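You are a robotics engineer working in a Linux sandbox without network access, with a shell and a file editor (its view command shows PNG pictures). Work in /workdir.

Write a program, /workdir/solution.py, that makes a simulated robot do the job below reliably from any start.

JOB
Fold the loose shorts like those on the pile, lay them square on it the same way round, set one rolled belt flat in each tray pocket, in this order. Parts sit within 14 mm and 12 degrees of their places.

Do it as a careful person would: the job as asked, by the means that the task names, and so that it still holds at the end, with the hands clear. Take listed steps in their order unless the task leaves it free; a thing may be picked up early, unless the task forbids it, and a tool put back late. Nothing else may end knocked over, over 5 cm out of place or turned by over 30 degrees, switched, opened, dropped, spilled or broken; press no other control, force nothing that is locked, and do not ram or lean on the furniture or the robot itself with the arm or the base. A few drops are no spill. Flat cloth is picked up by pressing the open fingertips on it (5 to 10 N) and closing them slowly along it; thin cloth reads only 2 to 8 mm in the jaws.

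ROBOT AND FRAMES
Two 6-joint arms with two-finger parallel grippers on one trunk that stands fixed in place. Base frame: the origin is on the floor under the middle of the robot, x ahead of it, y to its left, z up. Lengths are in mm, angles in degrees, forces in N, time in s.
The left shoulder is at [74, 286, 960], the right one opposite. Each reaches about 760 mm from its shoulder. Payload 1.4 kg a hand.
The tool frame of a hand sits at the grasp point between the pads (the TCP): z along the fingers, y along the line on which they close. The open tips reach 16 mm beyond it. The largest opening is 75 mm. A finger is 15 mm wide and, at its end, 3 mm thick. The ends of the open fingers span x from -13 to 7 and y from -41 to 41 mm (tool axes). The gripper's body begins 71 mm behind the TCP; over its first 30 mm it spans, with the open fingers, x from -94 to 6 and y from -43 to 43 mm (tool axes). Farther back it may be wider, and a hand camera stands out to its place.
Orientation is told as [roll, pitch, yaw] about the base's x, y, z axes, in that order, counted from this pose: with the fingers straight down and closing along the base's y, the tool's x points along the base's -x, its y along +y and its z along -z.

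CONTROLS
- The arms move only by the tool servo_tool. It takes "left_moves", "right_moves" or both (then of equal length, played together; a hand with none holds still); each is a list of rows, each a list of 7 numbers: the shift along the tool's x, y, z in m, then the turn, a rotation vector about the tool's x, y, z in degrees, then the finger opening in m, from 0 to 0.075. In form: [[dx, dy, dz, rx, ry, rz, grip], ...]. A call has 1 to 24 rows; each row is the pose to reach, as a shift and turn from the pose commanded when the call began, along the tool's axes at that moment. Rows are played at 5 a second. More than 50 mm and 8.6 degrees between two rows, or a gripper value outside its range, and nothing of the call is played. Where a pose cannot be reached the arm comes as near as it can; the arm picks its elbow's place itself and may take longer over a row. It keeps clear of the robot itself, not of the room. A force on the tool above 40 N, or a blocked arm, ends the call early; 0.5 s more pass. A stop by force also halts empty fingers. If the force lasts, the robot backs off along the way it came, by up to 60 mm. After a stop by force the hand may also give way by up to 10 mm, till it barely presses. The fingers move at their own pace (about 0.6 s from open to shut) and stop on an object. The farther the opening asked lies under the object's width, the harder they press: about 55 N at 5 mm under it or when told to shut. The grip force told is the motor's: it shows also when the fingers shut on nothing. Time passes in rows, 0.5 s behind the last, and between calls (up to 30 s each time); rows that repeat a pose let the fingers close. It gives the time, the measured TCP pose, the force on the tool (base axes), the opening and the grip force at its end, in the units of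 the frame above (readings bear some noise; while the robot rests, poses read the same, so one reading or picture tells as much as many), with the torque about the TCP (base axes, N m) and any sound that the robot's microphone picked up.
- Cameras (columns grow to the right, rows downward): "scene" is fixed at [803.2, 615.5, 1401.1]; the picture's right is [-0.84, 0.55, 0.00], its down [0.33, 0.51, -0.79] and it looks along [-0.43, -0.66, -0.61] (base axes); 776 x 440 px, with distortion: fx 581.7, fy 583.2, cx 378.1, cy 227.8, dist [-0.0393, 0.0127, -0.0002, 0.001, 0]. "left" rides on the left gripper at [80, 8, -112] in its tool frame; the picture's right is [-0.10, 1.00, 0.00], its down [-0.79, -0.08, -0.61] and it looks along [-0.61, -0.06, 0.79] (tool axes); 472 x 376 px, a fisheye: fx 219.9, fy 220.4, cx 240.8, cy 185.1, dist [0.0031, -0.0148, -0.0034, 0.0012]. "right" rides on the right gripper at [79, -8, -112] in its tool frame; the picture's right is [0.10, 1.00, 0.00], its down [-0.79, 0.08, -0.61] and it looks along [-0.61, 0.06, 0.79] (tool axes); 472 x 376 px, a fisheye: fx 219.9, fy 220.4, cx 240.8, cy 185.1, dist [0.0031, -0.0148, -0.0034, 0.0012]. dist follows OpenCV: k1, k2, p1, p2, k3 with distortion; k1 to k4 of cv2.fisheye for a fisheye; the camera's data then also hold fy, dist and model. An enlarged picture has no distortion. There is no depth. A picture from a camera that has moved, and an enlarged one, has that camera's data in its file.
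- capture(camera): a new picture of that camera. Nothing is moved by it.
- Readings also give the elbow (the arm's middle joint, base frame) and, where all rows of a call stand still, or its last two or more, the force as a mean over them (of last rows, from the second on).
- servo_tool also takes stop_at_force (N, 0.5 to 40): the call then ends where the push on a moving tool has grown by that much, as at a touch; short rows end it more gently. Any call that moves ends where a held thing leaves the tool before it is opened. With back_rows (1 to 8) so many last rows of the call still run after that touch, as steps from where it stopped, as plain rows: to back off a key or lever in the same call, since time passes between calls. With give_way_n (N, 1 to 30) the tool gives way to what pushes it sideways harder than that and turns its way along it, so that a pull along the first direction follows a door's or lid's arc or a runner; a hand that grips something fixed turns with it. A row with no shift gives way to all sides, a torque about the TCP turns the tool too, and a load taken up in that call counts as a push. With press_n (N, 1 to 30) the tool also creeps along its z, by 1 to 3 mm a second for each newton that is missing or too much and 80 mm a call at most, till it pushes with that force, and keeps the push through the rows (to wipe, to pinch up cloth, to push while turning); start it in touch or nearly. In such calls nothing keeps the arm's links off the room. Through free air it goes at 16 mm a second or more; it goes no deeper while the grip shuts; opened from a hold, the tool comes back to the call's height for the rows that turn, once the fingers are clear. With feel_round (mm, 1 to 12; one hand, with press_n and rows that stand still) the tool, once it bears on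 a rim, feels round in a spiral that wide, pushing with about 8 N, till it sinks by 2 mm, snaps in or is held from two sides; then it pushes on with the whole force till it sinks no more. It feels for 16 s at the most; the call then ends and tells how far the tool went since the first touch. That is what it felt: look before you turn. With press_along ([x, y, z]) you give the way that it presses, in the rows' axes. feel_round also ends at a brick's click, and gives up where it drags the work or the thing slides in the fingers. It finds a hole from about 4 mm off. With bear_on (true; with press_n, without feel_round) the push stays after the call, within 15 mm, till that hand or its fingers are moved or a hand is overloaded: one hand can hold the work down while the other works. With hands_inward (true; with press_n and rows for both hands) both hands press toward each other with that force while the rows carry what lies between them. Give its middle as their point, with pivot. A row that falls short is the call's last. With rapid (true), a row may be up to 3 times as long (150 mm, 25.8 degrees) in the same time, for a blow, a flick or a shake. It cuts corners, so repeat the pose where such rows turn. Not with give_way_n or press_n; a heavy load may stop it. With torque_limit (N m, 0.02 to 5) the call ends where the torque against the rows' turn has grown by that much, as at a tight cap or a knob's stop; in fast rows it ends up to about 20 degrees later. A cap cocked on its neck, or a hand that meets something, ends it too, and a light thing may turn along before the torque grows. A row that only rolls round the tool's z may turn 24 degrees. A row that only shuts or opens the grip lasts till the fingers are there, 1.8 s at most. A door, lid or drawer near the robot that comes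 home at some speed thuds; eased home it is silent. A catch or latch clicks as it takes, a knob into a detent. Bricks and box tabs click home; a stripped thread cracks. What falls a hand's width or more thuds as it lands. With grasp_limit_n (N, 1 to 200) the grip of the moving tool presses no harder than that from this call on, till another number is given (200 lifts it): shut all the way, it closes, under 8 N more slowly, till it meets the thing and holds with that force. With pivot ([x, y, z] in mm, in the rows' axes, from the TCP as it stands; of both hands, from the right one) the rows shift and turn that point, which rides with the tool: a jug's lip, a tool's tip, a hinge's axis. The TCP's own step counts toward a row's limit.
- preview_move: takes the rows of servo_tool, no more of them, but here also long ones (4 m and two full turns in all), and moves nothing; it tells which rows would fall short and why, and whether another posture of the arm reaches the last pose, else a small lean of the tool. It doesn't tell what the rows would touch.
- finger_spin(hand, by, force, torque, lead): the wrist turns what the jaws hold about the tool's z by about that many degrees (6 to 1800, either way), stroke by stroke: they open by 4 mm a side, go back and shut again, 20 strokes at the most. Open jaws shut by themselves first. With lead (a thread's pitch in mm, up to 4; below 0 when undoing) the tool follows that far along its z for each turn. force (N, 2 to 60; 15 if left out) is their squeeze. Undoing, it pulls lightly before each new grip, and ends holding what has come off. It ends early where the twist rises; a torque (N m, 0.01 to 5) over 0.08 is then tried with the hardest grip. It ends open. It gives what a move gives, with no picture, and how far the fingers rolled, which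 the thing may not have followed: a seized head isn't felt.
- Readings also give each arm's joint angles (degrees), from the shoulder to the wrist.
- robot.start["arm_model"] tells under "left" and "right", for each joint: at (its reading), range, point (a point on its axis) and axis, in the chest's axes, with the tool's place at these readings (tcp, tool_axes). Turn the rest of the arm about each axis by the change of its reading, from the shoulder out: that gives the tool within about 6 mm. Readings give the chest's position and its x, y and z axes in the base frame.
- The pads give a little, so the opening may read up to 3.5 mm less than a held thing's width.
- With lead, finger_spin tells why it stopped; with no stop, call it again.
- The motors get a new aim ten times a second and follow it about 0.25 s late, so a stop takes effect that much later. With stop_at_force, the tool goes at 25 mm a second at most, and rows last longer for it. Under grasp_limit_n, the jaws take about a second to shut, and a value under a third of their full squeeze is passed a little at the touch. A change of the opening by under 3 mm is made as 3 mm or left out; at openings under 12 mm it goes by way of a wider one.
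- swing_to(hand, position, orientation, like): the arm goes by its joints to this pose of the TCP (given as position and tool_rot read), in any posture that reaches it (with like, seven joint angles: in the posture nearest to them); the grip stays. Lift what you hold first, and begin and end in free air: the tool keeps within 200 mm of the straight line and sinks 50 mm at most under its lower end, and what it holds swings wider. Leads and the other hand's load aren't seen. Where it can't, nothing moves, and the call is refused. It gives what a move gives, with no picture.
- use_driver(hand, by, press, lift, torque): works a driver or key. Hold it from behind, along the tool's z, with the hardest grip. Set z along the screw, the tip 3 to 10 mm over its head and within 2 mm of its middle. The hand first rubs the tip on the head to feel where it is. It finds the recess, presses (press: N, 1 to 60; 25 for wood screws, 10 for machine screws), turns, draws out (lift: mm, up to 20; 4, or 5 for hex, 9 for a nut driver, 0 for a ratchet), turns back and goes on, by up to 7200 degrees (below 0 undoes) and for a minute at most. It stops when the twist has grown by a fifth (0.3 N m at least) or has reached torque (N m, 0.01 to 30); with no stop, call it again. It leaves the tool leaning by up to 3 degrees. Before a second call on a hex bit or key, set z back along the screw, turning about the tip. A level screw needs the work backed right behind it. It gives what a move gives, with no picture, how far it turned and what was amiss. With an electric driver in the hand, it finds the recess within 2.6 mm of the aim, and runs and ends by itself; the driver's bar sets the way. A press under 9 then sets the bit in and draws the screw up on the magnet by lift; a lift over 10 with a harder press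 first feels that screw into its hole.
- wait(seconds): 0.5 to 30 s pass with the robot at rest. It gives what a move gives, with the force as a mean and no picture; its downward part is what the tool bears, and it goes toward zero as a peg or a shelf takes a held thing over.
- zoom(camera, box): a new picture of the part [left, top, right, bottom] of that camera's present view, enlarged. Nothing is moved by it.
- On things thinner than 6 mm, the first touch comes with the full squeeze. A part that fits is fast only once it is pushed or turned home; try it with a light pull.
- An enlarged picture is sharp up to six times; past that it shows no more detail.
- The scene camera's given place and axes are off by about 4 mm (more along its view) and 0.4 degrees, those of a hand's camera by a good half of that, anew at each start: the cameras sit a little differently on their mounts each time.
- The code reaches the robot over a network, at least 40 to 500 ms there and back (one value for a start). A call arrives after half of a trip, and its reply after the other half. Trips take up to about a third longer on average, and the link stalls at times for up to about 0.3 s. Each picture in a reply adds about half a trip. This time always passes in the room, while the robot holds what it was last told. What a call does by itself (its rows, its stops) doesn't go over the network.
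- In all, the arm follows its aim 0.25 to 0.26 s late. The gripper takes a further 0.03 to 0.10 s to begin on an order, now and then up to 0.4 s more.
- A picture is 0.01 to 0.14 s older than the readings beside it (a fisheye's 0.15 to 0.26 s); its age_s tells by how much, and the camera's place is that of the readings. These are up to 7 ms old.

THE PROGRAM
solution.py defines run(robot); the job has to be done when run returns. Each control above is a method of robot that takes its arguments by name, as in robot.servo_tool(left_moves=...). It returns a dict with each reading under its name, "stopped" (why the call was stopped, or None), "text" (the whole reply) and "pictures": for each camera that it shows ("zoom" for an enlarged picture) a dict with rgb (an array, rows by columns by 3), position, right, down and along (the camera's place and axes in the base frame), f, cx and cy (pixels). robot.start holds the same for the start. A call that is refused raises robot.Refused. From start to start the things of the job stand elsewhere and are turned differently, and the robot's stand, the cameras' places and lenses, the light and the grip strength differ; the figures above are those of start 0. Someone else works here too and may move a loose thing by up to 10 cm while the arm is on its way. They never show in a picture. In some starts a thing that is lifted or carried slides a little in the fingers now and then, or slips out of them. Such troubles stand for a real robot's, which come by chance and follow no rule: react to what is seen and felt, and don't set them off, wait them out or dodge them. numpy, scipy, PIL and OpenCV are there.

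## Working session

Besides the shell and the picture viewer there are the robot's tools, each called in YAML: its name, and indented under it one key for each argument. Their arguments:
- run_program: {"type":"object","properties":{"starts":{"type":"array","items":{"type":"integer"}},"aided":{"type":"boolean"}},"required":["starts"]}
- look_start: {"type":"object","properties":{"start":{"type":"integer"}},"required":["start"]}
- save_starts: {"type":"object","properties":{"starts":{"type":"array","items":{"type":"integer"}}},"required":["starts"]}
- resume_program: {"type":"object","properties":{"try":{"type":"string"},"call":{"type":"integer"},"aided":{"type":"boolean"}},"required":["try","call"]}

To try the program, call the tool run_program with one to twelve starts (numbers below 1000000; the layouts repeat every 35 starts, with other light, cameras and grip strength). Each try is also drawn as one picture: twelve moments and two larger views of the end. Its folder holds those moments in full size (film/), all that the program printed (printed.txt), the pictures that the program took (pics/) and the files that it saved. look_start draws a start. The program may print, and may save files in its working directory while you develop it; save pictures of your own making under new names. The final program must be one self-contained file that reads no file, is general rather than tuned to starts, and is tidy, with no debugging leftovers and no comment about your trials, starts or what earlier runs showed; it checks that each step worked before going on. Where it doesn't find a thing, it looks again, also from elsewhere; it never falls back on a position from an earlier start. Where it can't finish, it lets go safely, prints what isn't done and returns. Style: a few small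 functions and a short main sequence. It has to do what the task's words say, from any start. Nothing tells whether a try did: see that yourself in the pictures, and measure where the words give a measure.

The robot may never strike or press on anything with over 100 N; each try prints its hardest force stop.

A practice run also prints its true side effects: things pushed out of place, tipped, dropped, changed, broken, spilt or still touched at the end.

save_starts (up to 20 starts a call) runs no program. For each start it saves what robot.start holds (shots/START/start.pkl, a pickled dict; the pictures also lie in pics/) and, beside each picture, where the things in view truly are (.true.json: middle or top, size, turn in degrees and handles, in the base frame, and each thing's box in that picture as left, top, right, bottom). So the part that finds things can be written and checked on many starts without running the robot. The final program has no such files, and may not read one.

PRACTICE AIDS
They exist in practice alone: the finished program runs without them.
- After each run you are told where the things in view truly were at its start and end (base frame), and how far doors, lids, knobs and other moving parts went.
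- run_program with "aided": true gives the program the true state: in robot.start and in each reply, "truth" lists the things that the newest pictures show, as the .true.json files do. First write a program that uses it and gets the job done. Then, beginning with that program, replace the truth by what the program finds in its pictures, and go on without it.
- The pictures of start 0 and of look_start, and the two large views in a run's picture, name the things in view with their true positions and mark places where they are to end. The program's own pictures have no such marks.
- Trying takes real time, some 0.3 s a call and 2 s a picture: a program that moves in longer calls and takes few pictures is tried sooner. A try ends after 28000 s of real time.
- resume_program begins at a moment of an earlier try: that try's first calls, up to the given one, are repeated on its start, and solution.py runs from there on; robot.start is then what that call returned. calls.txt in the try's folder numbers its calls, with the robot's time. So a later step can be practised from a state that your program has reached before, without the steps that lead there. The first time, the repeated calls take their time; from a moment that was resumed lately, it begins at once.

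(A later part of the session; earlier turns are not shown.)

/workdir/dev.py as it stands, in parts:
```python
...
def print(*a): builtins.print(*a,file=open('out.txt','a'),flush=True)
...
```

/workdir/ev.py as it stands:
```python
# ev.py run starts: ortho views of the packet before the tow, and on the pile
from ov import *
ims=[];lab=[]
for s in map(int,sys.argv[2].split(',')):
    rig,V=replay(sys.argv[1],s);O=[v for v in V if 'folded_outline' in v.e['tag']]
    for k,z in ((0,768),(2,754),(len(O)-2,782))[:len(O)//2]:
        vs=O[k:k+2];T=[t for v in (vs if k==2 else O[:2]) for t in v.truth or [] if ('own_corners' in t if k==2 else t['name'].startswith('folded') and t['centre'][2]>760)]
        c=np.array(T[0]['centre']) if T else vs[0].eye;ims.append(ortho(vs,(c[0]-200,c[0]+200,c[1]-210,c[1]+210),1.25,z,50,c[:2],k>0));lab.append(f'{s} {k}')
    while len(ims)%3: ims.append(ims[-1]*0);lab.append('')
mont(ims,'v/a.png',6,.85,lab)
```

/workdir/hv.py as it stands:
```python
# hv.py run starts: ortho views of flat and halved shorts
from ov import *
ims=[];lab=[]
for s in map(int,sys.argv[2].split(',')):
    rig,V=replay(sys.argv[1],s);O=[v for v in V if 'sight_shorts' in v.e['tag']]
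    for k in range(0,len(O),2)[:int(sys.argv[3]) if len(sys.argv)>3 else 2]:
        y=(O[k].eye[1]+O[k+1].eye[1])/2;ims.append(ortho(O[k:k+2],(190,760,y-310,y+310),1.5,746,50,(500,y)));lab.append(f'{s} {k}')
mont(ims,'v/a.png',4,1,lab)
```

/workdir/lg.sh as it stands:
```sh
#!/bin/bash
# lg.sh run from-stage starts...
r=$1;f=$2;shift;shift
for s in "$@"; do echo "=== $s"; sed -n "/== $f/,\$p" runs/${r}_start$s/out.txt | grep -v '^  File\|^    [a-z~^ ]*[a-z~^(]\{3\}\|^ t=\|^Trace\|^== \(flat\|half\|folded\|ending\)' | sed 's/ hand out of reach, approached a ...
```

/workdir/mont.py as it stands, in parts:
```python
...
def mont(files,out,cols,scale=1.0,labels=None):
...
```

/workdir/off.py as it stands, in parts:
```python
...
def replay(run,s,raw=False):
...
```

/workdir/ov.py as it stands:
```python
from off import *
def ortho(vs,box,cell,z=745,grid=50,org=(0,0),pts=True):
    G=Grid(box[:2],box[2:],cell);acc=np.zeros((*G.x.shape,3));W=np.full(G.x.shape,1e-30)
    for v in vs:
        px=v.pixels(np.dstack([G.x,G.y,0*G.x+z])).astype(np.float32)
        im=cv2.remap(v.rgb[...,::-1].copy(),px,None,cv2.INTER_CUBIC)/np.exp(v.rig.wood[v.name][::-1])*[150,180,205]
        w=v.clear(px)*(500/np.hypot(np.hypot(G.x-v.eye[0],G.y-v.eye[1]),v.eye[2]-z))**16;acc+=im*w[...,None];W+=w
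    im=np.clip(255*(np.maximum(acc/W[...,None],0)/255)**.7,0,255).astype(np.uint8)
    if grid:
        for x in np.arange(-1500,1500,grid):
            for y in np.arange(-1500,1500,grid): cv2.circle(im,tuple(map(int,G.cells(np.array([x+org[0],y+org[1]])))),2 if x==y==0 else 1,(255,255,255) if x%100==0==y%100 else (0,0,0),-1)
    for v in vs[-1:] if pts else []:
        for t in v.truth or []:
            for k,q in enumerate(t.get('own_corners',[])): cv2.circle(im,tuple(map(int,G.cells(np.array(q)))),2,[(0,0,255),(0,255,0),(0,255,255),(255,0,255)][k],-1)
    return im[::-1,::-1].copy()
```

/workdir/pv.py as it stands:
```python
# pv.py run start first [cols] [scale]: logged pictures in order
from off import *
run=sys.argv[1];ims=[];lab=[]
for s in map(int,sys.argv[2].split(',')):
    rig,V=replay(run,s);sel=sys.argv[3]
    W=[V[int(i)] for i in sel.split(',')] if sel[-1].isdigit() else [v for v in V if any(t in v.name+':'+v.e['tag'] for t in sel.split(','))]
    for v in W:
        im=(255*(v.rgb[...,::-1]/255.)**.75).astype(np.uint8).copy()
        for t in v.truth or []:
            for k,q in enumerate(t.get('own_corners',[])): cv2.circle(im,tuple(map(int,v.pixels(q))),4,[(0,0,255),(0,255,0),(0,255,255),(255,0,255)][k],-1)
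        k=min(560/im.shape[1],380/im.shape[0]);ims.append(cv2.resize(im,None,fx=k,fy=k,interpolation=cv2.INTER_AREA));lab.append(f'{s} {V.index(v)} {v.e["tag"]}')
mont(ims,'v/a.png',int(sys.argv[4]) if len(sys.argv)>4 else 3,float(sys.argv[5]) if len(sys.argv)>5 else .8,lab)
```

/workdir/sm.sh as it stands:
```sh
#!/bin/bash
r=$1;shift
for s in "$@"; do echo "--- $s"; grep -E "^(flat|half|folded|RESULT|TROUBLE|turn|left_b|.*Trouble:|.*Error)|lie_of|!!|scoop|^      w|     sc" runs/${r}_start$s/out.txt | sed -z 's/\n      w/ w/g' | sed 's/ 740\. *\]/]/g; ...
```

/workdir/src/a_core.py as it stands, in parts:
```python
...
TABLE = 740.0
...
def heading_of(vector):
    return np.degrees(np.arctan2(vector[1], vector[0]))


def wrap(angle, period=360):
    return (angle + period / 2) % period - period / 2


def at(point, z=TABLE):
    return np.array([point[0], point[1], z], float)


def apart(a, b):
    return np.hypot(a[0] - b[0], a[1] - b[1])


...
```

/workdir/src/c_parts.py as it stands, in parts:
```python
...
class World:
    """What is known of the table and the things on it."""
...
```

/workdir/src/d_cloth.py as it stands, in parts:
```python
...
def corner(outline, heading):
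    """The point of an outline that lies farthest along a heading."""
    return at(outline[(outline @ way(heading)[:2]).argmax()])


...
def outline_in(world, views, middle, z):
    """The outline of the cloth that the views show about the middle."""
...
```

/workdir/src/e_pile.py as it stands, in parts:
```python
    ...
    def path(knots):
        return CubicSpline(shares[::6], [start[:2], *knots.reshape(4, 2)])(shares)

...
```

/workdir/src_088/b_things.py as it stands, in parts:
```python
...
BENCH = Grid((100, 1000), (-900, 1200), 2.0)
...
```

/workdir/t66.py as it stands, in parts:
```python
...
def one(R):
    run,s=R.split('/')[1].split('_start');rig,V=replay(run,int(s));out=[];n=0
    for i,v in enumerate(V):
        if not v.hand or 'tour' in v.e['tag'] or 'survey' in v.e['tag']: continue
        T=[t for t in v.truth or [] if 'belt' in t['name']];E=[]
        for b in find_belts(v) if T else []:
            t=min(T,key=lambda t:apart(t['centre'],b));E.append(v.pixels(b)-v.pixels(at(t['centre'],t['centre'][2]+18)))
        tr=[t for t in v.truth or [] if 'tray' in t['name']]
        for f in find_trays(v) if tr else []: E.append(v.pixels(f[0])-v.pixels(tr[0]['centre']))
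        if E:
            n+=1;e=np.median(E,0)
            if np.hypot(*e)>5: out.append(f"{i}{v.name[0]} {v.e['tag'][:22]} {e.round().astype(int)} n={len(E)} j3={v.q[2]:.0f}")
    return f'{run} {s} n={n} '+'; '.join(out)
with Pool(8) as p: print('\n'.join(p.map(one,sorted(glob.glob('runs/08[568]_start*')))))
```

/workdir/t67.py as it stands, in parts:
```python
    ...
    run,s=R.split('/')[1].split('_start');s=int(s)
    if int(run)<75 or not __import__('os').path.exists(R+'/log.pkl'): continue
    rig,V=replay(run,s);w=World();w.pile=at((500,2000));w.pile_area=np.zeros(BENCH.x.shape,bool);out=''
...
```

run_program:
  starts: [42,43,45,46,50,109]
  aided: true

```text
start 42: the program ran to its end; ended at 294 s after 227 calls; force stops 0; side effects: none; picture: runs/092_start42/film.png
truly, at the start (base frame, mm): blue work shorts middle [488.0, 158.0, 773.0], its own corners (two of the hem, then the upper outer ends) [[441.0, 169.0, 741.0], [451.0, 54.0, 741.0], [560.0, 44.0, 747.0], [581.0, 168.0, 742.0]], the middle of its top edge [518.0, 86.0, 741.0], 18% lying open; orange tray middle [680.0, -228.0, 751.0], turned 126.0 degrees; rolled belt middle [377.0, -166.0, 758.0], turned -28.0 degrees; rolled belt middle [342.0, -361.0, 758.0], turned -56.0 degrees; rolled belt middle [575.0, -41.0, 758.0], turned 134.0 degrees; rolled belt middle [510.0, -334.0, 758.0], turned -78.0 degrees; clip body middle [320.0, -460.0, 759.0], turned -86.0 degrees; clip body middle [405.0, -464.0, 759.0], turned -97.0 degrees; clip body middle [490.0, -468.0, 759.0], turned -81.0 degrees; lot tag middle [565.0, -460.0, 759.0], turned -82.0 degrees
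truly, at the end (base frame, mm): blue work shorts middle [544.0, 68.0, 748.0], its own corners (two of the hem, then the upper outer ends) [[269.0, 243.0, 754.0], [345.0, -93.0, 751.0], [632.0, -60.0, 761.0], [730.0, 286.0, 760.0]], the middle of its top edge [721.0, 100.0, 784.0], 76% lying open; orange tray middle [356.0, -341.0, 751.0], turned 90.0 degrees; rolled belt middle [645.0, -412.0, 758.0], turned -62.0 degrees; rolled belt middle [590.0, -357.0, 758.0], turned -51.0 degrees; rolled belt middle [708.0, -358.0, 758.0], turned 102.0 degrees; rolled belt middle [510.0, -334.0, 758.0], turned -78.0 degrees; folded work shorts middle [486.0, 583.0, 764.0], turned -82.0 degrees; folded work shorts middle [482.0, 575.0, 748.0], turned -84.0 degrees
*a,**k)
  File "solution.py", line 1293, in find_spine
    raise Trouble('the shorts do not lie flat')
<run_path>.Trouble: the shorts do not lie flat

start 43: the program ran to its end; ended at 789 s after 492 calls; force stops 0; side effects: none; picture: runs/092_start43/film.png
truly, at the start (base frame, mm): blue work shorts middle [517.0, 260.0, 773.0], its own corners (two of the hem, then the upper outer ends) [[471.0, 275.0, 741.0], [473.0, 160.0, 741.0], [580.0, 141.0, 747.0], [611.0, 263.0, 742.0]], the middle of its top edge [541.0, 186.0, 741.0], 18% lying open; orange tray middle [596.0, -174.0, 751.0], turned 155.0 degrees; rolled belt middle [428.0, -244.0, 758.0], turned 82.0 degrees; rolled belt middle [323.0, -264.0, 758.0], turned -14.0 degrees; rolled belt middle [327.0, -2.0, 758.0], turned -37.0 degrees; rolled belt middle [432.0, 82.0, 758.0], turned -152.0 degrees; clip body middle [320.0, -360.0, 759.0], turned -86.0 degrees; clip body middle [405.0, -364.0, 759.0], turned -97.0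 degrees; clip body middle [490.0, -368.0, 759.0], turned -81.0 degrees; lot tag middle [565.0, -360.0, 759.0], turned -82.0 degrees
truly, at the end (base frame, mm): blue work shorts middle [526.0, 720.0, 783.0], its own corners (two of the hem, then the upper outer ends) [[654.0, 602.0, 778.0], [639.0, 573.0, 773.0], [661.0, 730.0, 811.0], [671.0, 707.0, 790.0]], the middle of its top edge [619.0, 886.0, 774.0], 30% lying open; orange tray middle [603.0, -171.0, 751.0], turned 156.0 degrees; rolled belt middle [583.0, -124.0, 762.0], turned 92.0 degrees; rolled belt middle [553.0, -189.0, 762.0], turned -17.0 degrees; rolled belt middle [621.0, -221.0, 762.0], turned -77.0 degrees; rolled belt middle [659.0, -152.0, 762.0], turned 176.0 degrees; clip body middle [405.0, -364.0, 759.0], turned -97.0 degrees; clip body middle [320.0, -360.0, 759.0], turned -86.0 degrees; clip body middle [490.0, -368.0, 759.0], turned -81.0 degrees; looped wire rope middle [330.0, -665.0, 759.0], turned -90.0 degrees; lot tag middle [565.0, -360.0, 759.0], turned -82.0 degrees; rope rest middle [330.0, -650.0, 747.0], turned -90.0 degrees; folded work shorts middle [540.0, 700.0, 764.0], turned -76.0 degrees

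start 45: the program ran to its end; ended at 816 s after 491 calls; force stops 0; side effects: none; picture: runs/092_start45/film.png
truly, at the start (base frame, mm): blue work shorts middle [437.0, 167.0, 773.0], its own corners (two of the hem, then the upper outer ends) [[389.0, 164.0, 741.0], [433.0, 58.0, 741.0], [539.0, 80.0, 747.0], [523.0, 205.0, 742.0]], the middle of its top edge [487.0, 108.0, 741.0], 18% lying open; orange tray middle [614.0, -135.0, 751.0], turned -95.0 degrees; rolled belt middle [306.0, 24.0, 758.0], turned -107.0 degrees; rolled belt middle [260.0, -297.0, 758.0], turned 46.0 degrees; rolled belt middle [292.0, -119.0, 758.0], turned 105.0 degrees; rolled belt middle [464.0, -262.0, 758.0], turned -137.0 degrees; clip body middle [270.0, -410.0, 759.0], turned -86.0 degrees; clip body middle [355.0, -414.0, 759.0], turned -97.0 degrees; clip body middle [440.0, -418.0, 759.0], turned -81.0 degrees; lot tag middle [515.0, -410.0, 759.0], turned -82.0 degrees
truly, at the end (base frame, mm): blue work shorts middle [514.0, 704.0, 784.0], its own corners (two of the hem, then the upper outer ends) [[624.0, 572.0, 784.0], [603.0, 543.0, 775.0], [638.0, 649.0, 812.0], [621.0, 660.0, 778.0]], the middle of its top edge [642.0, 818.0, 784.0], 29% lying open; orange tray middle [615.0, -132.0, 751.0], turned -95.0 degrees; rolled belt middle [653.0, -102.0, 762.0], turned -142.0 degrees; rolled belt middle [573.0, -165.0, 762.0], turned 149.0 degrees; rolled belt middle [580.0, -94.0, 762.0], turned 89.0 degrees; rolled belt middle [646.0, -174.0, 762.0], turned -128.0 degrees; clip body middle [355.0, -414.0, 759.0], turned -97.0 degrees; clip body middle [440.0, -418.0, 759.0], turned -81.0 degrees; clip body middle [270.0, -410.0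, 759.0], turned -86.0 degrees; lot tag middle [515.0, -410.0, 759.0], turned -82.0 degrees; looped wire rope middle [280.0, -715.0, 759.0], turned -90.0 degrees; folded work shorts middle [518.0, 679.0, 764.0], turned -91.0 degrees; rope rest middle [280.0, -700.0, 747.0], turned -90.0 degrees

start 46: the program ran to its end; ended at 742 s after 501 calls; force stops 0; side effects: none; picture: runs/092_start46/film.png
truly, at the start (base frame, mm): blue work shorts middle [479.0, 314.0, 773.0], its own corners (two of the hem, then the upper outer ends) [[432.0, 324.0, 741.0], [443.0, 210.0, 741.0], [551.0, 201.0, 747.0], [572.0, 325.0, 742.0]], the middle of its top edge [509.0, 242.0, 741.0], 18% lying open; orange tray middle [674.0, 34.0, 751.0], turned 38.0 degrees; rolled belt middle [409.0, -151.0, 758.0], turned 107.0 degrees; rolled belt middle [336.0, -44.0, 758.0], turned 172.0 degrees; rolled belt middle [543.0, -214.0, 758.0], turned -138.0 degrees; rolled belt middle [355.0, -257.0, 758.0], turned 41.0 degrees; clip body middle [320.0, -360.0, 759.0], turned -86.0 degrees; clip body middle [405.0, -364.0, 759.0], turned -97.0 degrees; clip body middle [490.0, -368.0, 759.0], turned -81.0 degrees; lot tag middle [565.0, -360.0, 759.0], turned -82.0 degrees
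truly, at the end (base frame, mm): blue work shorts middle [465.0, 689.0, 783.0], its own corners (two of the hem, then the upper outer ends) [[598.0, 567.0, 773.0], [575.0, 535.0, 783.0], [603.0, 668.0, 806.0], [585.0, 682.0, 778.0]], the middle of its top edge [563.0, 837.0, 779.0], 31% lying open; orange tray middle [669.0, 29.0, 751.0], turned 37.0 degrees; rolled belt middle [675.0, 81.0, 762.0], turned 114.0 degrees; rolled belt middle [660.0, -21.0, 762.0], turned 152.0 degrees; rolled belt middle [713.0, 19.0, 762.0], turned -122.0 degrees; rolled belt middle [616.0, 37.0, 762.0], turned 63.0 degrees; clip body middle [405.0, -364.0, 759.0], turned -97.0 degrees; clip body middle [320.0, -360.0, 759.0], turned -86.0 degrees; clip body middle [490.0, -368.0, 759.0], turned -81.0 degrees; looped wire rope middle [330.0, -665.0, 759.0], turned -90.0 degrees; folded work shorts middle [477.0, 658.0, 764.0], turned -81.0 degrees; lot tag middle [565.0, -360.0, 759.0], turned -82.0 degrees; rope rest middle [330.0, -650.0, 747.0], turned -90.0 degrees; folded work shorts middle [474.0, 650.0, 748.0], turned -84.0 degrees

start 50: the program ran to its end; ended at 763 s after 518 calls; force stops 0; side effects: none; picture: runs/092_start50/film.png
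truly, at the start (base frame, mm): blue work shorts middle [442.0, 362.0, 773.0], its own corners (two of the hem, then the upper outer ends) [[394.0, 359.0, 741.0], [438.0, 253.0, 741.0], [544.0, 275.0, 747.0], [528.0, 400.0, 742.0]], the middle of its top edge [492.0, 303.0, 741.0], 18% lying open; orange tray middle [711.0, 2.0, 751.0], turned 65.0 degrees; rolled belt middle [361.0, 126.0, 758.0], turned 77.0 degrees; rolled belt middle [326.0, -63.0, 758.0], turned 50.0 degrees; rolled belt middle [469.0, 34.0, 758.0], turned -165.0 degrees; rolled belt middle [516.0, -161.0, 758.0], turned 143.0 degrees; clip body middle [270.0, -310.0, 759.0], turned -86.0 degrees; clip body middle [355.0, -314.0, 759.0], turned -97.0 degrees; clip body middle [440.0, -318.0, 759.0], turned -81.0 degrees; lot tag middle [515.0, -310.0, 759.0], turned -82.0 degrees
truly, at the end (base frame, mm): blue work shorts middle [468.0, 799.0, 783.0], its own corners (two of the hem, then the upper outer ends) [[562.0, 638.0, 771.0], [506.0, 624.0, 776.0], [583.0, 785.0, 832.0], [590.0, 765.0, 773.0]], the middle of its top edge [619.0, 921.0, 772.0], 32% lying open; orange tray middle [708.0, -5.0, 751.0], turned 61.0 degrees; rolled belt middle [718.0, -52.0, 762.0], turned 34.0 degrees; rolled belt middle [658.0, -22.0, 762.0], turned 19.0 degrees; rolled belt middle [755.0, 4.0, 762.0], turned 165.0 degrees; rolled belt middle [693.0, 46.0, 762.0], turned 143.0 degrees; clip body middle [355.0, -314.0, 759.0], turned -97.0 degrees; looped wire rope middle [280.0, -615.0, 759.0], turned -90.0 degrees; clip body middle [440.0, -318.0, 759.0], turned -81.0 degrees; clip body middle [270.0, -310.0, 759.0], turned -86.0 degrees; rope rest middle [280.0, -600.0, 747.0], turned -90.0 degrees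; lot tag middle [515.0, -310.0, 759.0], turned -82.0 degrees; folded work shorts middle [472.0, 776.0, 764.0], turned -92.0 degrees; leaflet middle [690.0, -600.0, 873.0], turned -90.0 degrees

start 109: the program ran to its end; ended at 542 s after 396 calls; force stops 1, the hardest at 40 N; side effects: none; picture: runs/092_start109/film.png
truly, at the start (base frame, mm): blue work shorts middle [482.0, 461.0, 773.0], its own corners (two of the hem, then the upper outer ends) [[434.0, 459.0, 741.0], [472.0, 351.0, 741.0], [580.0, 368.0, 747.0], [570.0, 494.0, 742.0]], the middle of its top edge [529.0, 399.0, 741.0], 18% lying open; orange tray middle [530.0, 102.0, 751.0], turned -158.0 degrees; rolled belt middle [285.0, 20.0, 758.0], turned -75.0 degrees; rolled belt middle [454.0, -127.0, 758.0], turned 79.0 degrees; rolled belt middle [346.0, 235.0, 758.0], turned 89.0 degrees; rolled belt middle [377.0, 70.0, 758.0], turned 173.0 degrees; clip body middle [270.0, -210.0, 759.0], turned -86.0 degrees; clip body middle [355.0, -214.0, 759.0], turned -97.0 degrees; clip body middle [440.0, -218.0, 759.0], turned -81.0 degrees; lot tag middle [515.0, -210.0, 759.0], turned -82.0 degrees
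truly, at the end (base frame, mm): blue work shorts middle [472.0, 242.0, 748.0], its own corners (two of the hem, then the upper outer ends) [[299.0, 41.0, 742.0], [308.0, 48.0, 760.0], [689.0, 252.0, 768.0], [664.0, 279.0, 741.0]], the middle of its top edge [666.0, 419.0, 747.0], 47% lying open; orange tray middle [681.0, -194.0, 751.0], turned 180.0 degrees; rolled belt middle [506.0, -334.0, 758.0], turned -133.0 degrees; rolled belt middle [508.0, -418.0, 758.0], turned 41.0 degrees; rolled belt middle [527.0, -577.0, 758.0], turned -4.0 degrees; rolled belt middle [510.0, -501.0, 758.0], turned 100.0 degrees; lot tag middle [515.0, -210.0, 759.0], turned -82.0 degrees; clip body middle [440.0, -218.0, 759.0], turned -81.0 degrees; clip body middle [355.0, -214.0, 759.0], turned -97.0 degrees; clip body middle [270.0, -210.0, 759.0], turned -86.0 degrees
", line 1370, in take_middle
    raise Trouble('the halved shorts could not be taken up')
<run_path>.Trouble: the halved shorts could not be taken up
```

```bash
cd /workdir; ./sm.sh 092 42 43 45 46 50 109
```

```text
--- 42
      w 3.5 30.4 w 3.4 3.4
<run_path>.Trouble: the shorts do not lie flat
--- 43
      w 3.1 30.0 w 3.1 4.4 w 0.0 1.9 w 0.0 4.2 w 5.0 4.2
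     sc 5 l e=[-0.7 -0.   3.1] F=[-2.  -0.7  0.4] T=1.8 r e=[1.2 1.1 2.1] F=[-3.8 -1.3  1. ] T=-1.4
     sc 2 r e=[1.5 1.1 4. ] F=[-0.4 -1.   5. ] T=-1.4
     sc 8 l e=[-0.4  2.1 -1.5] F=[2.2 1.8 0.2] T=1.8 r e=[ 2.1 -1.2  2.4] F=[-3.5 -1.6  2.5] T=-1.4
500 scoop ( {left:([469.8 293.2 741. ] R) right:([519.3  38.3 739. ] R)} 45 28) -> None w 3.8 5.7
528 lie_of (..) -> ([534.6 705.4] 14.0 [268.7 298.3])
540 lie_of (..) -> ([491.6 141.2] 2.7 [269.2 287.3])
     sc 5 l e=[-0.7 -0.3 -0.4] F=[ 0.3 -0.6  0.7] T=-2.2
     sc 8 l e=[-2.4 -0.3 -1.5] F=[-1.1  0.6 -0.1] T=-2.2
555 scoop ( {left:([359.8 233.8 743. ] R)} 70 8) -> None w 8.4 0.0
turn expected -71.6 seen -64.6 rigid -57.7 [700.7 521.6 810. ]
turn expected -22.8 seen -24.8 rigid -17.2 [659.  674.7 810. ]
turn expected -5.9 seen -4.9 rigid 2.6 [566.9 732.5 810. ]
turn expected 9.3 seen 3.3 rigid 18.7 [472.  736.3 810. ]
590 lie_of (..) -> ([534.6 705.4] 14.0 [268.7 298.3])
613 lie_of (..) -> ([536.  707.3] 16.2 [271.2 300.1])
RESULT centre [-9, 23, 19] corners [[122, 161, 10], [-126, 145, 22], [-122, -109, 26], [81, -134, 7]] own [[87, -123, 14], [65, -147, 9], [125, 0, 47], [129, -25, 26]] neck [122, 161, 10] 812.0 0.3 [5
   !! 741.1  stopped in row 3 (right hand): the held thing left the tool []
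--- 45
      w 2.3 30.4 w 2.3 6.2 w 0.0 2.0 w 0.0 4.3 w 5.1 4.3
     sc 5 l e=[-1.7  0.3 -1.9] F=[-2.2 -1.8  2.6] T=-3.1 r e=[0.4 0.1 3. ] F=[-3.3 -1.   2.2] T=0.1
     sc 2 r e=[ 0.8 -0.1  4.5] F=[-3.  -1.   6.2] T=0.1
     sc 8 l e=[ 1.8  5.  -2.5] F=[ 1.3  1.7 -0.2] T=-3.1 r e=[ 0.8 -2.6  4.4] F=[-2.9 -2.   2. ] T=0.6
503 scoop ( {left:([472.1 296.8 741. ] R) right:([522.2  38.8 739. ] R)} 45 28) -> None w 4.7 2.3
     sc 5 l e=[-0.9  0.9  1. ] F=[-4.4 -3.7  2.4] T=-1.0 r e=[-1.4 -1.1  2.5] F=[-10.8  -2.5   4.3] T=-3.2
     sc 2 r e=[-2.2 -0.2  4.2] F=[-6.3 -2.5  5.6] T=-3.2
     sc 8 l e=[-0.3  2.3 -2.2] F=[2.4 1.9 0.1] T=-1.0 r e=[ 2.5 -5.1  3.5] F=[-4.4 -2.7  2.5] T=-3.1
538 scoop ( {left:([473.  291.8 741. ] R) right:([521.4  43.1 739. ] R)} 45 32) -> None w 8.6 3.9
566 lie_of (..) -> ([518.9 686.9] -2.0 [273.6 303.3])
578 lie_of (..) -> ([488.9 153.6] 5.0 [256.9 277.8])
     sc 5 l e=[ 0.  -0.7  1.6] F=[ 0.3 -0.1  0.9] T=0.2
     sc 8 l e=[-1.7 -0.4  0.5] F=[ 0.5 -1.9 -3.1] T=0.2
596 scoop ( {left:([354.  236.2 743. ] R)} 70 8) -> None w 6.6 0.0
turn expected -83.4 seen -78.4 rigid -75.7 [619.  455.6 810. ]
turn expected -44.5 seen -46.5 rigid -44.4 [638.4 603.3 810. ]
turn expected -22.6 seen -14.6 rigid -16.3 [552.1 698.2 810. ]
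turn expected 3.5 seen -10.5 rigid 3.5 [437.1 711.5 810. ]
633 lie_of (..) -> ([518.9 686.9] -2.0 [273.6 303.3])
652 lie_of (..) -> ([518. 689.] 0.0 [268. 298.])
RESULT centre [-4, 25, 20] corners [[122, 148, 14], [-125, 142, 21], [-119, -116, 13], [87, -134, 11]] own [[108, -105, 20], [87, -134, 11], [121, -28, 48], [103, -17, 14]] neck [122, 141, 20] 812.0 0
--- 46
      w 2.4 29.4 w 2.4 5.1 w 0.0 1.9 w 0.0 3.5 w 8.4 3.5
     sc 5 l e=[-0.6 -1.  -2.5] F=[-1.7 -0.4  0.3] T=-2.4 r e=[-0.6 -0.6  0.5] F=[-2.2  0.9  1.5] T=-2.4
     sc 2 r e=[-0.2 -0.6  1.9] F=[-3.8 -0.6  5.1] T=-2.4
     sc 8 l e=[-0.2  5.2 -4.1] F=[ 2.3  1.9 -0.6] T=-2.4 r e=[ 3.3 -2.7  0.3] F=[-2.4 -2.3  1.7] T=-4.6
467 scoop ( {left:([469.  297.8 741. ] R) right:([522.5  22.5 739. ] R)} 45 28) -> None w 4.3 3.5
494 lie_of (..) -> ([476.6 661.3] 8.5 [272.2 298.2])
504 lie_of (..) -> ([491.  117.3] 0.3 [257.8 298.8])
     sc 5 l e=[ 3.6 -1.1  2.9] F=[-0.3 -0.1  1.4] T=1.3
     sc 8 l e=[ 1.1 -1.8  0.2] F=[-1.6 -0.2  0.5] T=1.3
521 scoop ( {left:([364.  220.9 743. ] R)} 70 8) -> None w 6.8 0.0
turn expected -69.2 seen -69.2 rigid -64.2 [628.1 465.1 810. ]
turn expected -24.6 seen -28.6 rigid -27.0 [595.  623.4 810. ]
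turn expected -10.9 seen -11.9 rigid -7.9 [514.2 697.1 810. ]
turn expected -0.2 seen -6.2 rigid 6.2 [431.9 728.4 810. ]
552 lie_of (..) -> ([476.6 661.3] 8.5 [272.2 298.2])
569 lie_of (..) -> ([475.8 668.1] 10.3 [267.2 310.5])
RESULT centre [-7, 32, 19] corners [[114, 171, 10], [-129, 162, 27], [-115, -117, 22], [102, -121, 5]] own [[105, -109, 9], [78, -137, 19], [126, -10, 42], [110, 7, 14]] neck [113, 163, 15] 809.0 0.31
--- 50
      w 3.0 30.0 w 3.0 4.2 w 0.0 0.0 w 0.0 3.4 w 6.1 3.4
     sc 5 l e=[-1.3 -0.6 -0.3] F=[-1.7 -1.1  1.2] T=-1.7 r e=[-1.1 -0.1  0.8] F=[-3.5 -0.6  1.7] T=-0.9
     sc 2 r e=[-1.  -0.1  2.3] F=[-1.1 -0.8  3.7] T=-0.9
     sc 8 l e=[-1.3  2.6 -3.8] F=[-1.1 -0.1  0.8] T=-1.7 r e=[ 0.1 -2.9  0.9] F=[-3.6 -1.9  2.6] T=-2.5
478 scoop ( {left:([472.1 288.  741. ] R) right:([525.3  14.2 739. ] R)} 45 28) -> None w 2.7 3.4
504 lie_of (..) -> ([470.3 781.7] -2.4 [269.7 301.1])
514 lie_of (..) -> ([502.4 141.9] 4.7 [292.3 301.7])
     sc 5 l e=[ 0.1  0.7 -1.3] F=[ 0.  -0.2  1.8] T=-2.2
     sc 8 l e=[-2.8  0.5 -2.3] F=[-2.5 -0.4  1.4] T=-2.2
528 scoop ( {left:([361.6 236.4 743. ] R)} 70 8) -> None w 8.4 0.0
turn expected -60.8 seen -63.8 rigid -60.9 [583.2 545.7 810. ]
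turn expected -30.4 seen -37.4 rigid -33.6 [557.1 704.6 810. ]
turn expected -26.4 seen -20.4 rigid -18.4 [510.  805.6 810. ]
turn expected -0.9 seen -7.9 rigid 4.7 [396.4 819.8 810. ]
561 lie_of (..) -> ([470.3 781.7] -2.4 [269.7 301.1])
577 lie_of (..) -> ([477.4 781.1] 2.0 [290.1 323.4])
RESULT centre [-5, 23, 19] corners [[142, 150, 8], [-136, 134, 26], [-116, -127, 19], [90, -148, 3]] own [[95, -135, 7], [39, -151, 12], [111, 13, 68], [118, -7, 9]] neck [142, 150, 8] 832.0 0.32 [472
   !! 647.5  stopped in row 3 (right hand): the held thing left the tool []
--- 109
   !! 75.3 wait stopped (right hand): the force on the tool passed its limit at 40 N (the readings are from after the stop) []
   !! 191.3  stopped in row 3 (right hand): the arm was blocked []
   !! 193.0  stopped in row 1 (right hand): the arm was blocked []
   !! 209.2  stopped in row 3 (right hand): the arm was blocked []
   !! 210.9  stopped in row 1 (right hand): the arm was blocked [] w 3.0 30.2 w 2.9 3.4 w 0.0 1.9 w 0.0 3.6 w 6.3 3.6
     sc 5 l e=[-0.7  0.1 -0.3] F=[-0.9  0.4  1.9] T=-2.3 r e=[-0.1 -0.8  1.5] F=[ 3.2  3.2 -2.6] T=-0.4
     sc 2 r e=[-2.1 -1.6 -5.2] F=[-0.4  0.5  2.7] T=-0.4
     sc 8 l e=[ 0.9  6.3 -1.5] F=[1.7 2.6 0.7] T=-2.3 r e=[ 1.2 -2.9 -1.9] F=[-7.9 -4.5  4.4] T=-4.4
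455 scoop ( {left:([462.1 344.4 741. ] R) right:([513.4  80.3 739. ] R)} 45 28) -> None w 8.2 2.5
     sc 5 l e=[-0.8  0.5 -0.2] F=[-1.  -0.6  1.5] T=-1.9 r e=[-0.3  1.1  0.2] F=[-2.5 -0.3  0.4] T=-0.4
     sc 2 r e=[-2.2 -1.  -5.6] F=[-1.4 -1.1  3.2] T=-0.4
     sc 8 l e=[ 1.2  8.2 -1.4] F=[1.8 3.9 1.5] T=-1.9 r e=[ 1.9 -1.8 -1.6] F=[-2.8 -1.8  1.2] T=-4.4
482 scoop ( {left:([461.8 345.6 741. ] R) right:([513.   82.2 739. ] R)} 45 32) -> None w 7.0 2.7
     sc 5 l e=[-0.8 -0.8 -0.9] F=[-1.  -0.7  2.1] T=-3.8 r e=[ 1.  -0.4  0.4] F=[-2.8 -0.6  0.6] T=0.1
     sc 2 r e=[-1.3 -2.3 -4.8] F=[-1.1  0.   2.9] T=0.1
     sc 8 l e=[ 1.9  7.6 -1.6] F=[ 1.3  3.  -0.2] T=-3.8 r e=[ 1.7 -2.5 -1.6] F=[-2.6 -1.2  1.7] T=-3.9
508 scoop ( {left:([460.8 351.  741. ] R) right:([511.8  88.4 739. ] R)} 45 36) -> None w 6.7 1.7
     sc 5 l e=[-0.5  1.  -0.5] F=[1.5 1.6 0. ] T=-2.3 r e=[0.6 0.5 0.3] F=[-2.3  0.6  0.6] T=-0.6
     sc 2 r e=[-1.5 -0.6 -5.2] F=[-2.  -0.9  3.3] T=-0.6
     sc 8 l e=[ 3.1  3.8 -1.2] F=[1.8 1.1 0. ] T=-2.3 r e=[ 2.4 -1.7 -1.3] F=[-0.6 -0.6  0. ] T=-4.6
536 scoop ( {left:([459.4 358.3 741. ] R) right:([510.6  94.5 739. ] R)} 45 40) -> None w 6.7 1.3
<run_path>.Trouble: the halved shorts could not be taken up
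```

```bash
cd /workdir; ./lg.sh 092 take_corner 42 | head -20; python3 pv.py 092 42 find_tab,find_loose,sight_shorts 3 0.9; cp v/a.png v/b.png; python3 hv.py 092 43,45,46,50,109 3
```

```text
=== 42
== take_corner t 197.1 real 182
233 pinch ( left [580.8 176.9] R 36) -> True w 3.5 30.4
== draw_out t 234.2 real 263
== catch_corner t 245.4 real 323
266 pinch ( right [410.2  74.2] R 36) -> True w 3.4 3.4
== lay_out t 266.0 real 469
== take_spine t 286.8 real 562
    r=f(*a,**k)
<run_path>.Trouble: the shorts do not lie flat
```

View /workdir/v/b.png

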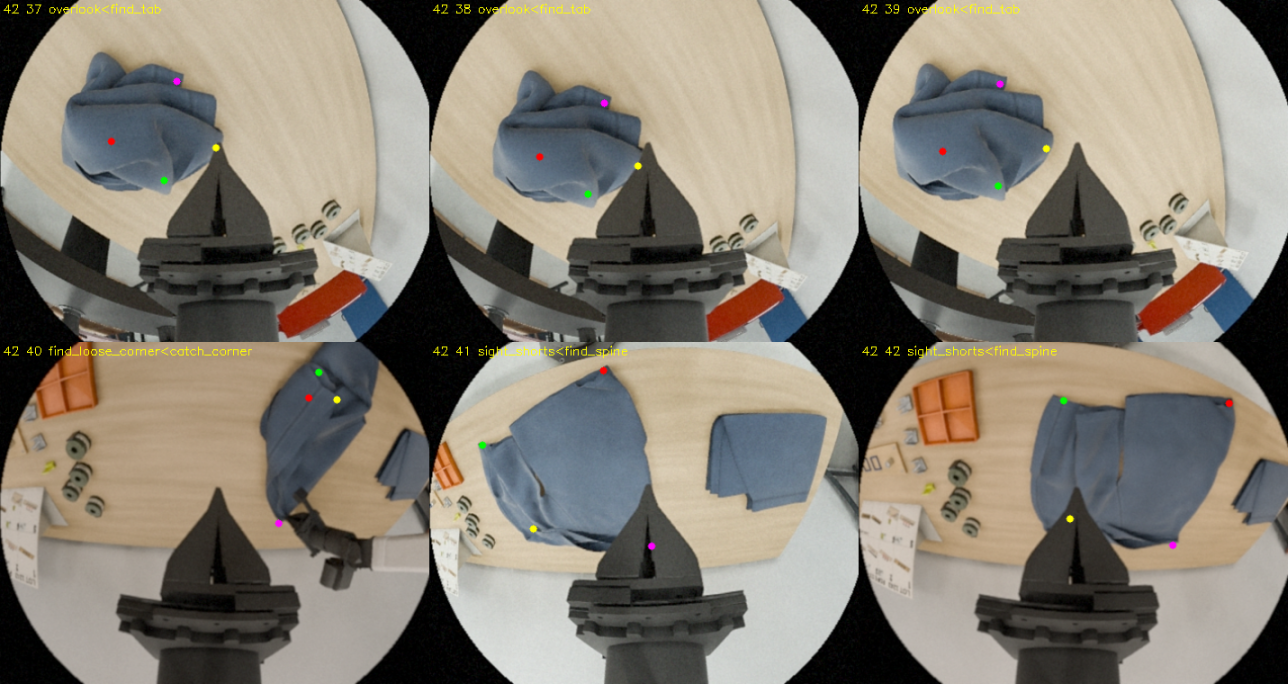

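View /workdir/v/a.png

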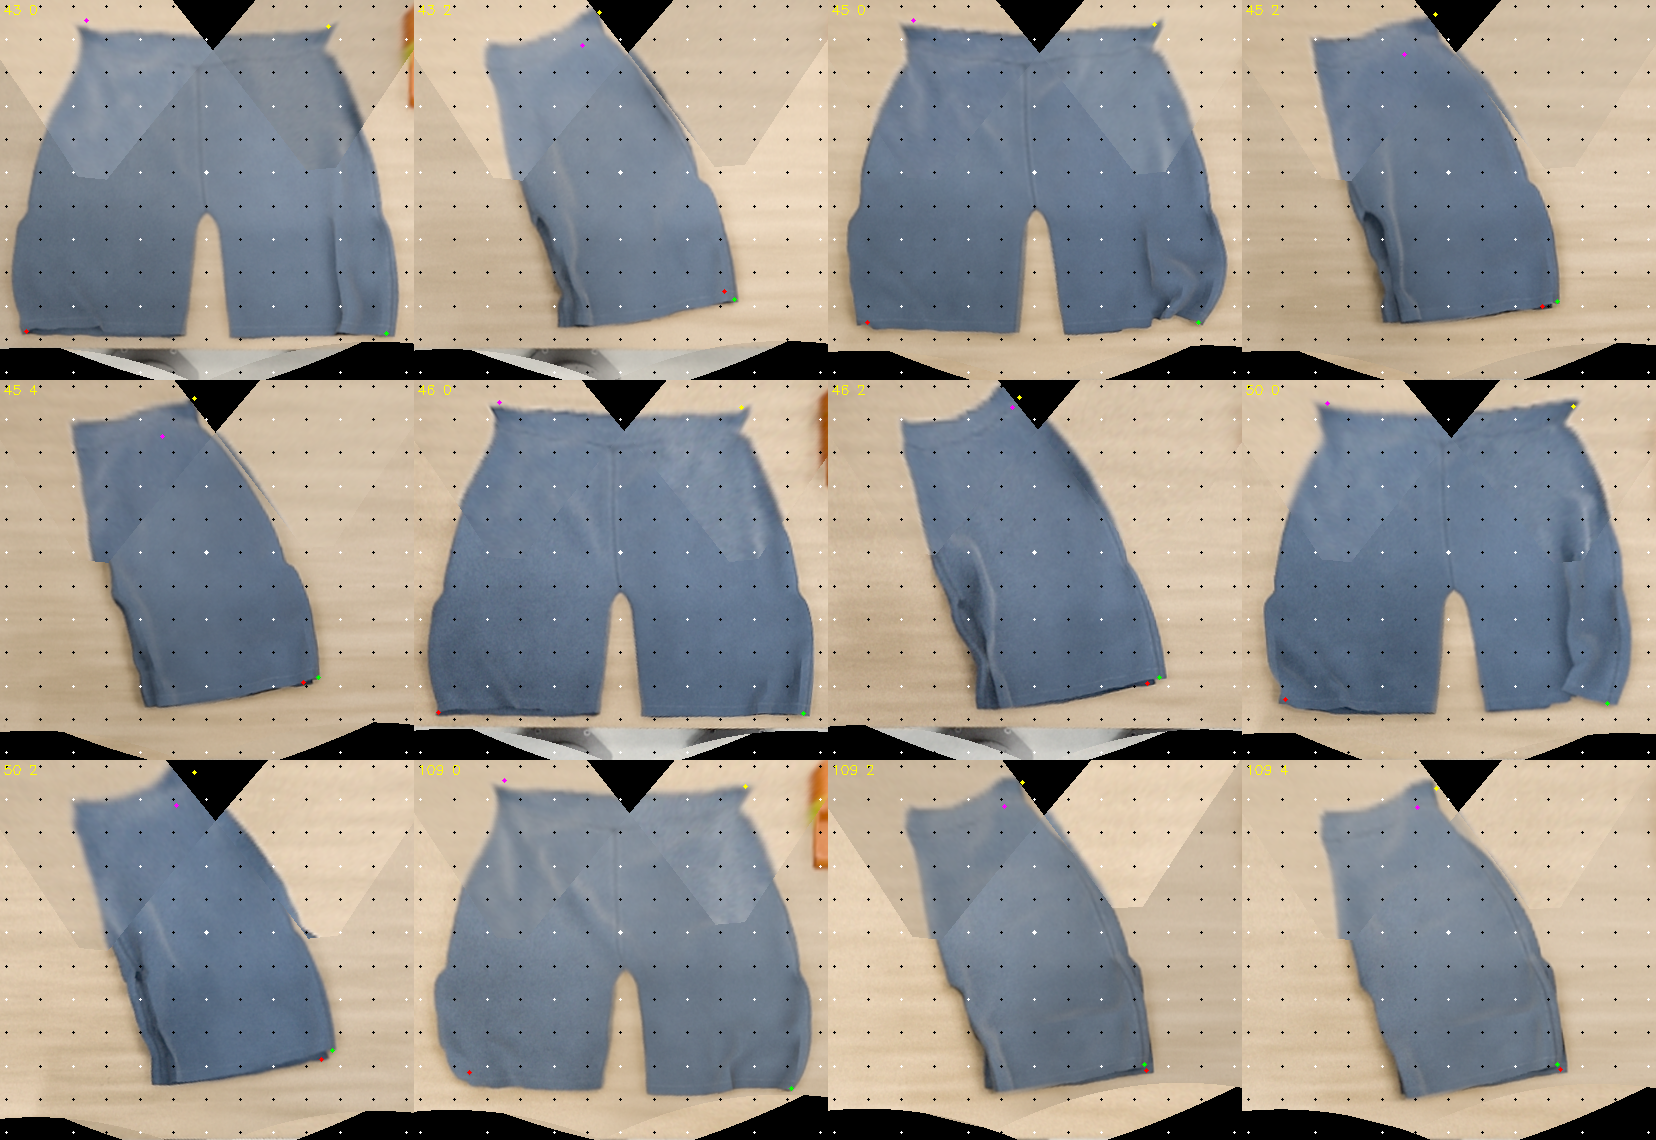

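```bash
cd /workdir; cat > t68.py <<'E'
from ov import *
def sharpness(outline,tip,r):
    ring=outline[abs(np.linalg.norm(outline-tip[:2],axis=1)-r)<2]-tip[:2]
    a=wrap(heading_of(ring.T)-70);return np.ptp(a),a.min()+70,a.max()+70
ims=[];lab=[]
for R in sorted(glob.glob('runs/0[789]*_start*')):
    run,s=R.split('/')[1].split('_start');s=int(s)
    if int(run)<75 or not __import__('os').path.exists(R+'/log.pkl'): continue
    rig,V=replay(run,s);w=World();w.pile=at((500,2000));w.pile_area=np.zeros(BENCH.x.shape,bool);out=''
    for v in V:
        if 'find_loose' in v.e['tag']:
            held=v.e['pose']['left'][0];o=outline_in(w,[v],held-[300,0,0],TABLE+5);tip=corner(o[np.linalg.norm(o-held[:2],axis=1)<374],-110)
            out+=f' d={apart(tip,held):.0f} {(tip-held)[:2].round()} {np.round([sharpness(o,tip,r) for r in (20,35)]).astype(int).tolist()}'
            if run=='092': ims.append(ortho([v],(250,760,held[1]-230,held[1]+150),1.5,745,50,(500,held[1])));lab.append(f'{run} {s}')
    if out: print(run,s,out)
mont(ims,'v/a.png',6,1,lab)
E
python3 t68.py
```

```text
075 14  d=352 [-318. -149.] [[101, 6, 107], [97, 3, 100]]
075 18  d=356 [-318. -160.] [[103, 11, 114], [94, 16, 111]]
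075 30  d=327 [-297. -136.] [[109, -6, 103], [103, -10, 93]]
075 5  d=346 [-322. -126.] [[106, 6, 112], [104, 6, 111]]
075 9  d=355 [-316. -161.] [[108, 0, 108], [103, 0, 103]]
077 13  d=341 [-317. -126.] [[109, -6, 103], [103, -3, 100]]
077 14  d=341 [-316. -129.] [[114, 0, 114], [107, -3, 103]]
077 18  d=340 [-311. -139.] [[108, 6, 114], [100, 3, 103]]
077 2  d=341 [-312. -138.] [[103, 0, 103], [103, 0, 103]]
077 5  d=348 [-320. -137.] [[103, 6, 108], [101, 6, 107]]
077 9  d=356 [-315. -166.] [[106, 6, 112], [104, 3, 107]]
078 0  d=350 [-318. -148.] [[108, 0, 108], [106, 0, 106]]
078 13  d=340 [-313. -131.] [[109, -6, 103], [100, -3, 97]]
078 30  d=331 [-304. -133.] [[109, -13, 96], [103, -13, 90]]
078 5  d=340 [-318. -120.] [[108, 6, 114], [104, 9, 114]]
078 9  d=345 [-313. -145.] [[108, 6, 114], [100, 6, 106]]
085 0  d=352 [-321. -144.] [[103, 0, 103], [103, -3, 100]]
085 14  d=349 [-316. -149.] [[108, -6, 103], [103, -7, 97]]
085 18  d=346 [-315. -142.] [[107, 0, 107], [99, 3, 103]]
085 2  d=342 [-307. -152.] [[108, 0, 108], [100, 3, 103]]
085 4  d=350 [-313. -157.] [[114, 0, 114], [109, 0, 109]]
085 5  d=349 [-317. -147.] [[100, 11, 112], [101, 6, 107]]
086 12  d=355 [-310. -173.] [[103, 11, 114], [106, 6, 112]]
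086 27  d=347 [-313. -150.] [[108, 0, 108], [110, -3, 106]]
086 31  d=354 [-315. -160.] [[109, -6, 103], [100, -3, 97]]
086 39  d=351 [-329. -123.] [[103, 0, 103], [96, 3, 99]] d=350 [-327. -124.] [[96, 6, 101], [96, 3, 99]]
086 40  d=354 [-316. -160.] [[108, 0, 108], [107, 0, 107]]
086 49  d=340 [-320. -115.] [[103, 6, 108], [97, 6, 103]]
088 36  d=350 [-319. -143.] [[108, 6, 114], [107, 0, 107]]
088 38  d=345 [-312. -147.] [[97, 11, 108], [98, 9, 107]]
088 41  d=335 [-309. -130.] [[108, 0, 108], [124, 0, 124]]
088 56  d=357 [-310. -177.] [[109, 13, 122], [106, 13, 118]]
088 69  d=321 [-297. -123.] [[112, 0, 112], [107, 3, 111]]
088 74  d=353 [-320. -149.] [[103, 11, 114], [101, 6, 107]]
092 109  d=356 [-322. -150.] [[108, 6, 114], [104, 3, 107]]
092 42  d=310 [-291. -107.] [[168, -17, 151], [173, -19, 153]]
092 43  d=348 [-311. -156.] [[108, 0, 108], [103, 0, 103]]
092 45  d=349 [-315. -152.] [[103, 6, 108], [100, 3, 103]]
092 46  d=350 [-309. -163.] [[116, 6, 122], [109, 6, 115]]
092 50  d=337 [-308. -137.] [[103, 6, 108], [96, 6, 103]]
```

View /workdir/v/a.png

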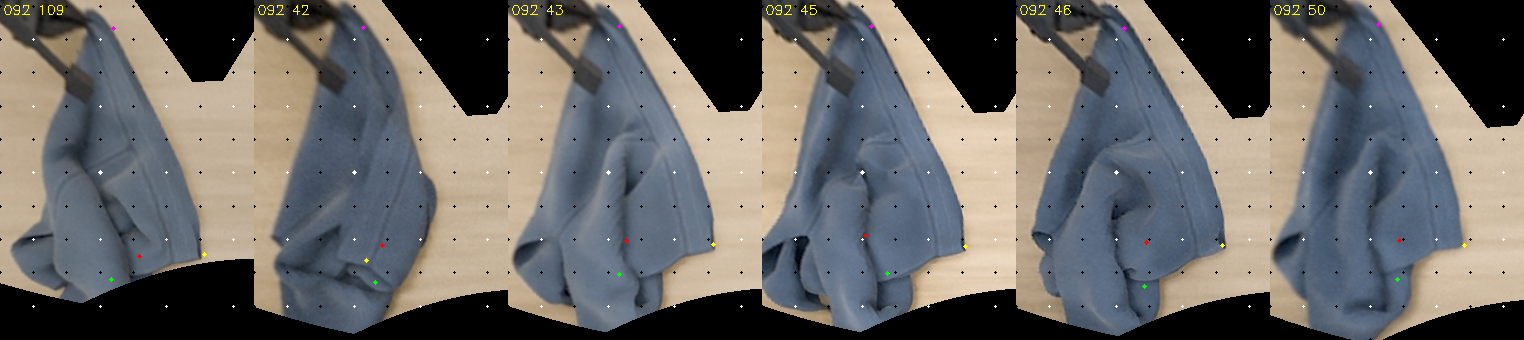

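```bash
cd /workdir; python3 ev.py 092 43,45,46,50; cp v/a.png v/b.png; python3 pv.py 092 43,45,46,50 "scene<leave" 4 0.75
```

```text
(no output)
```

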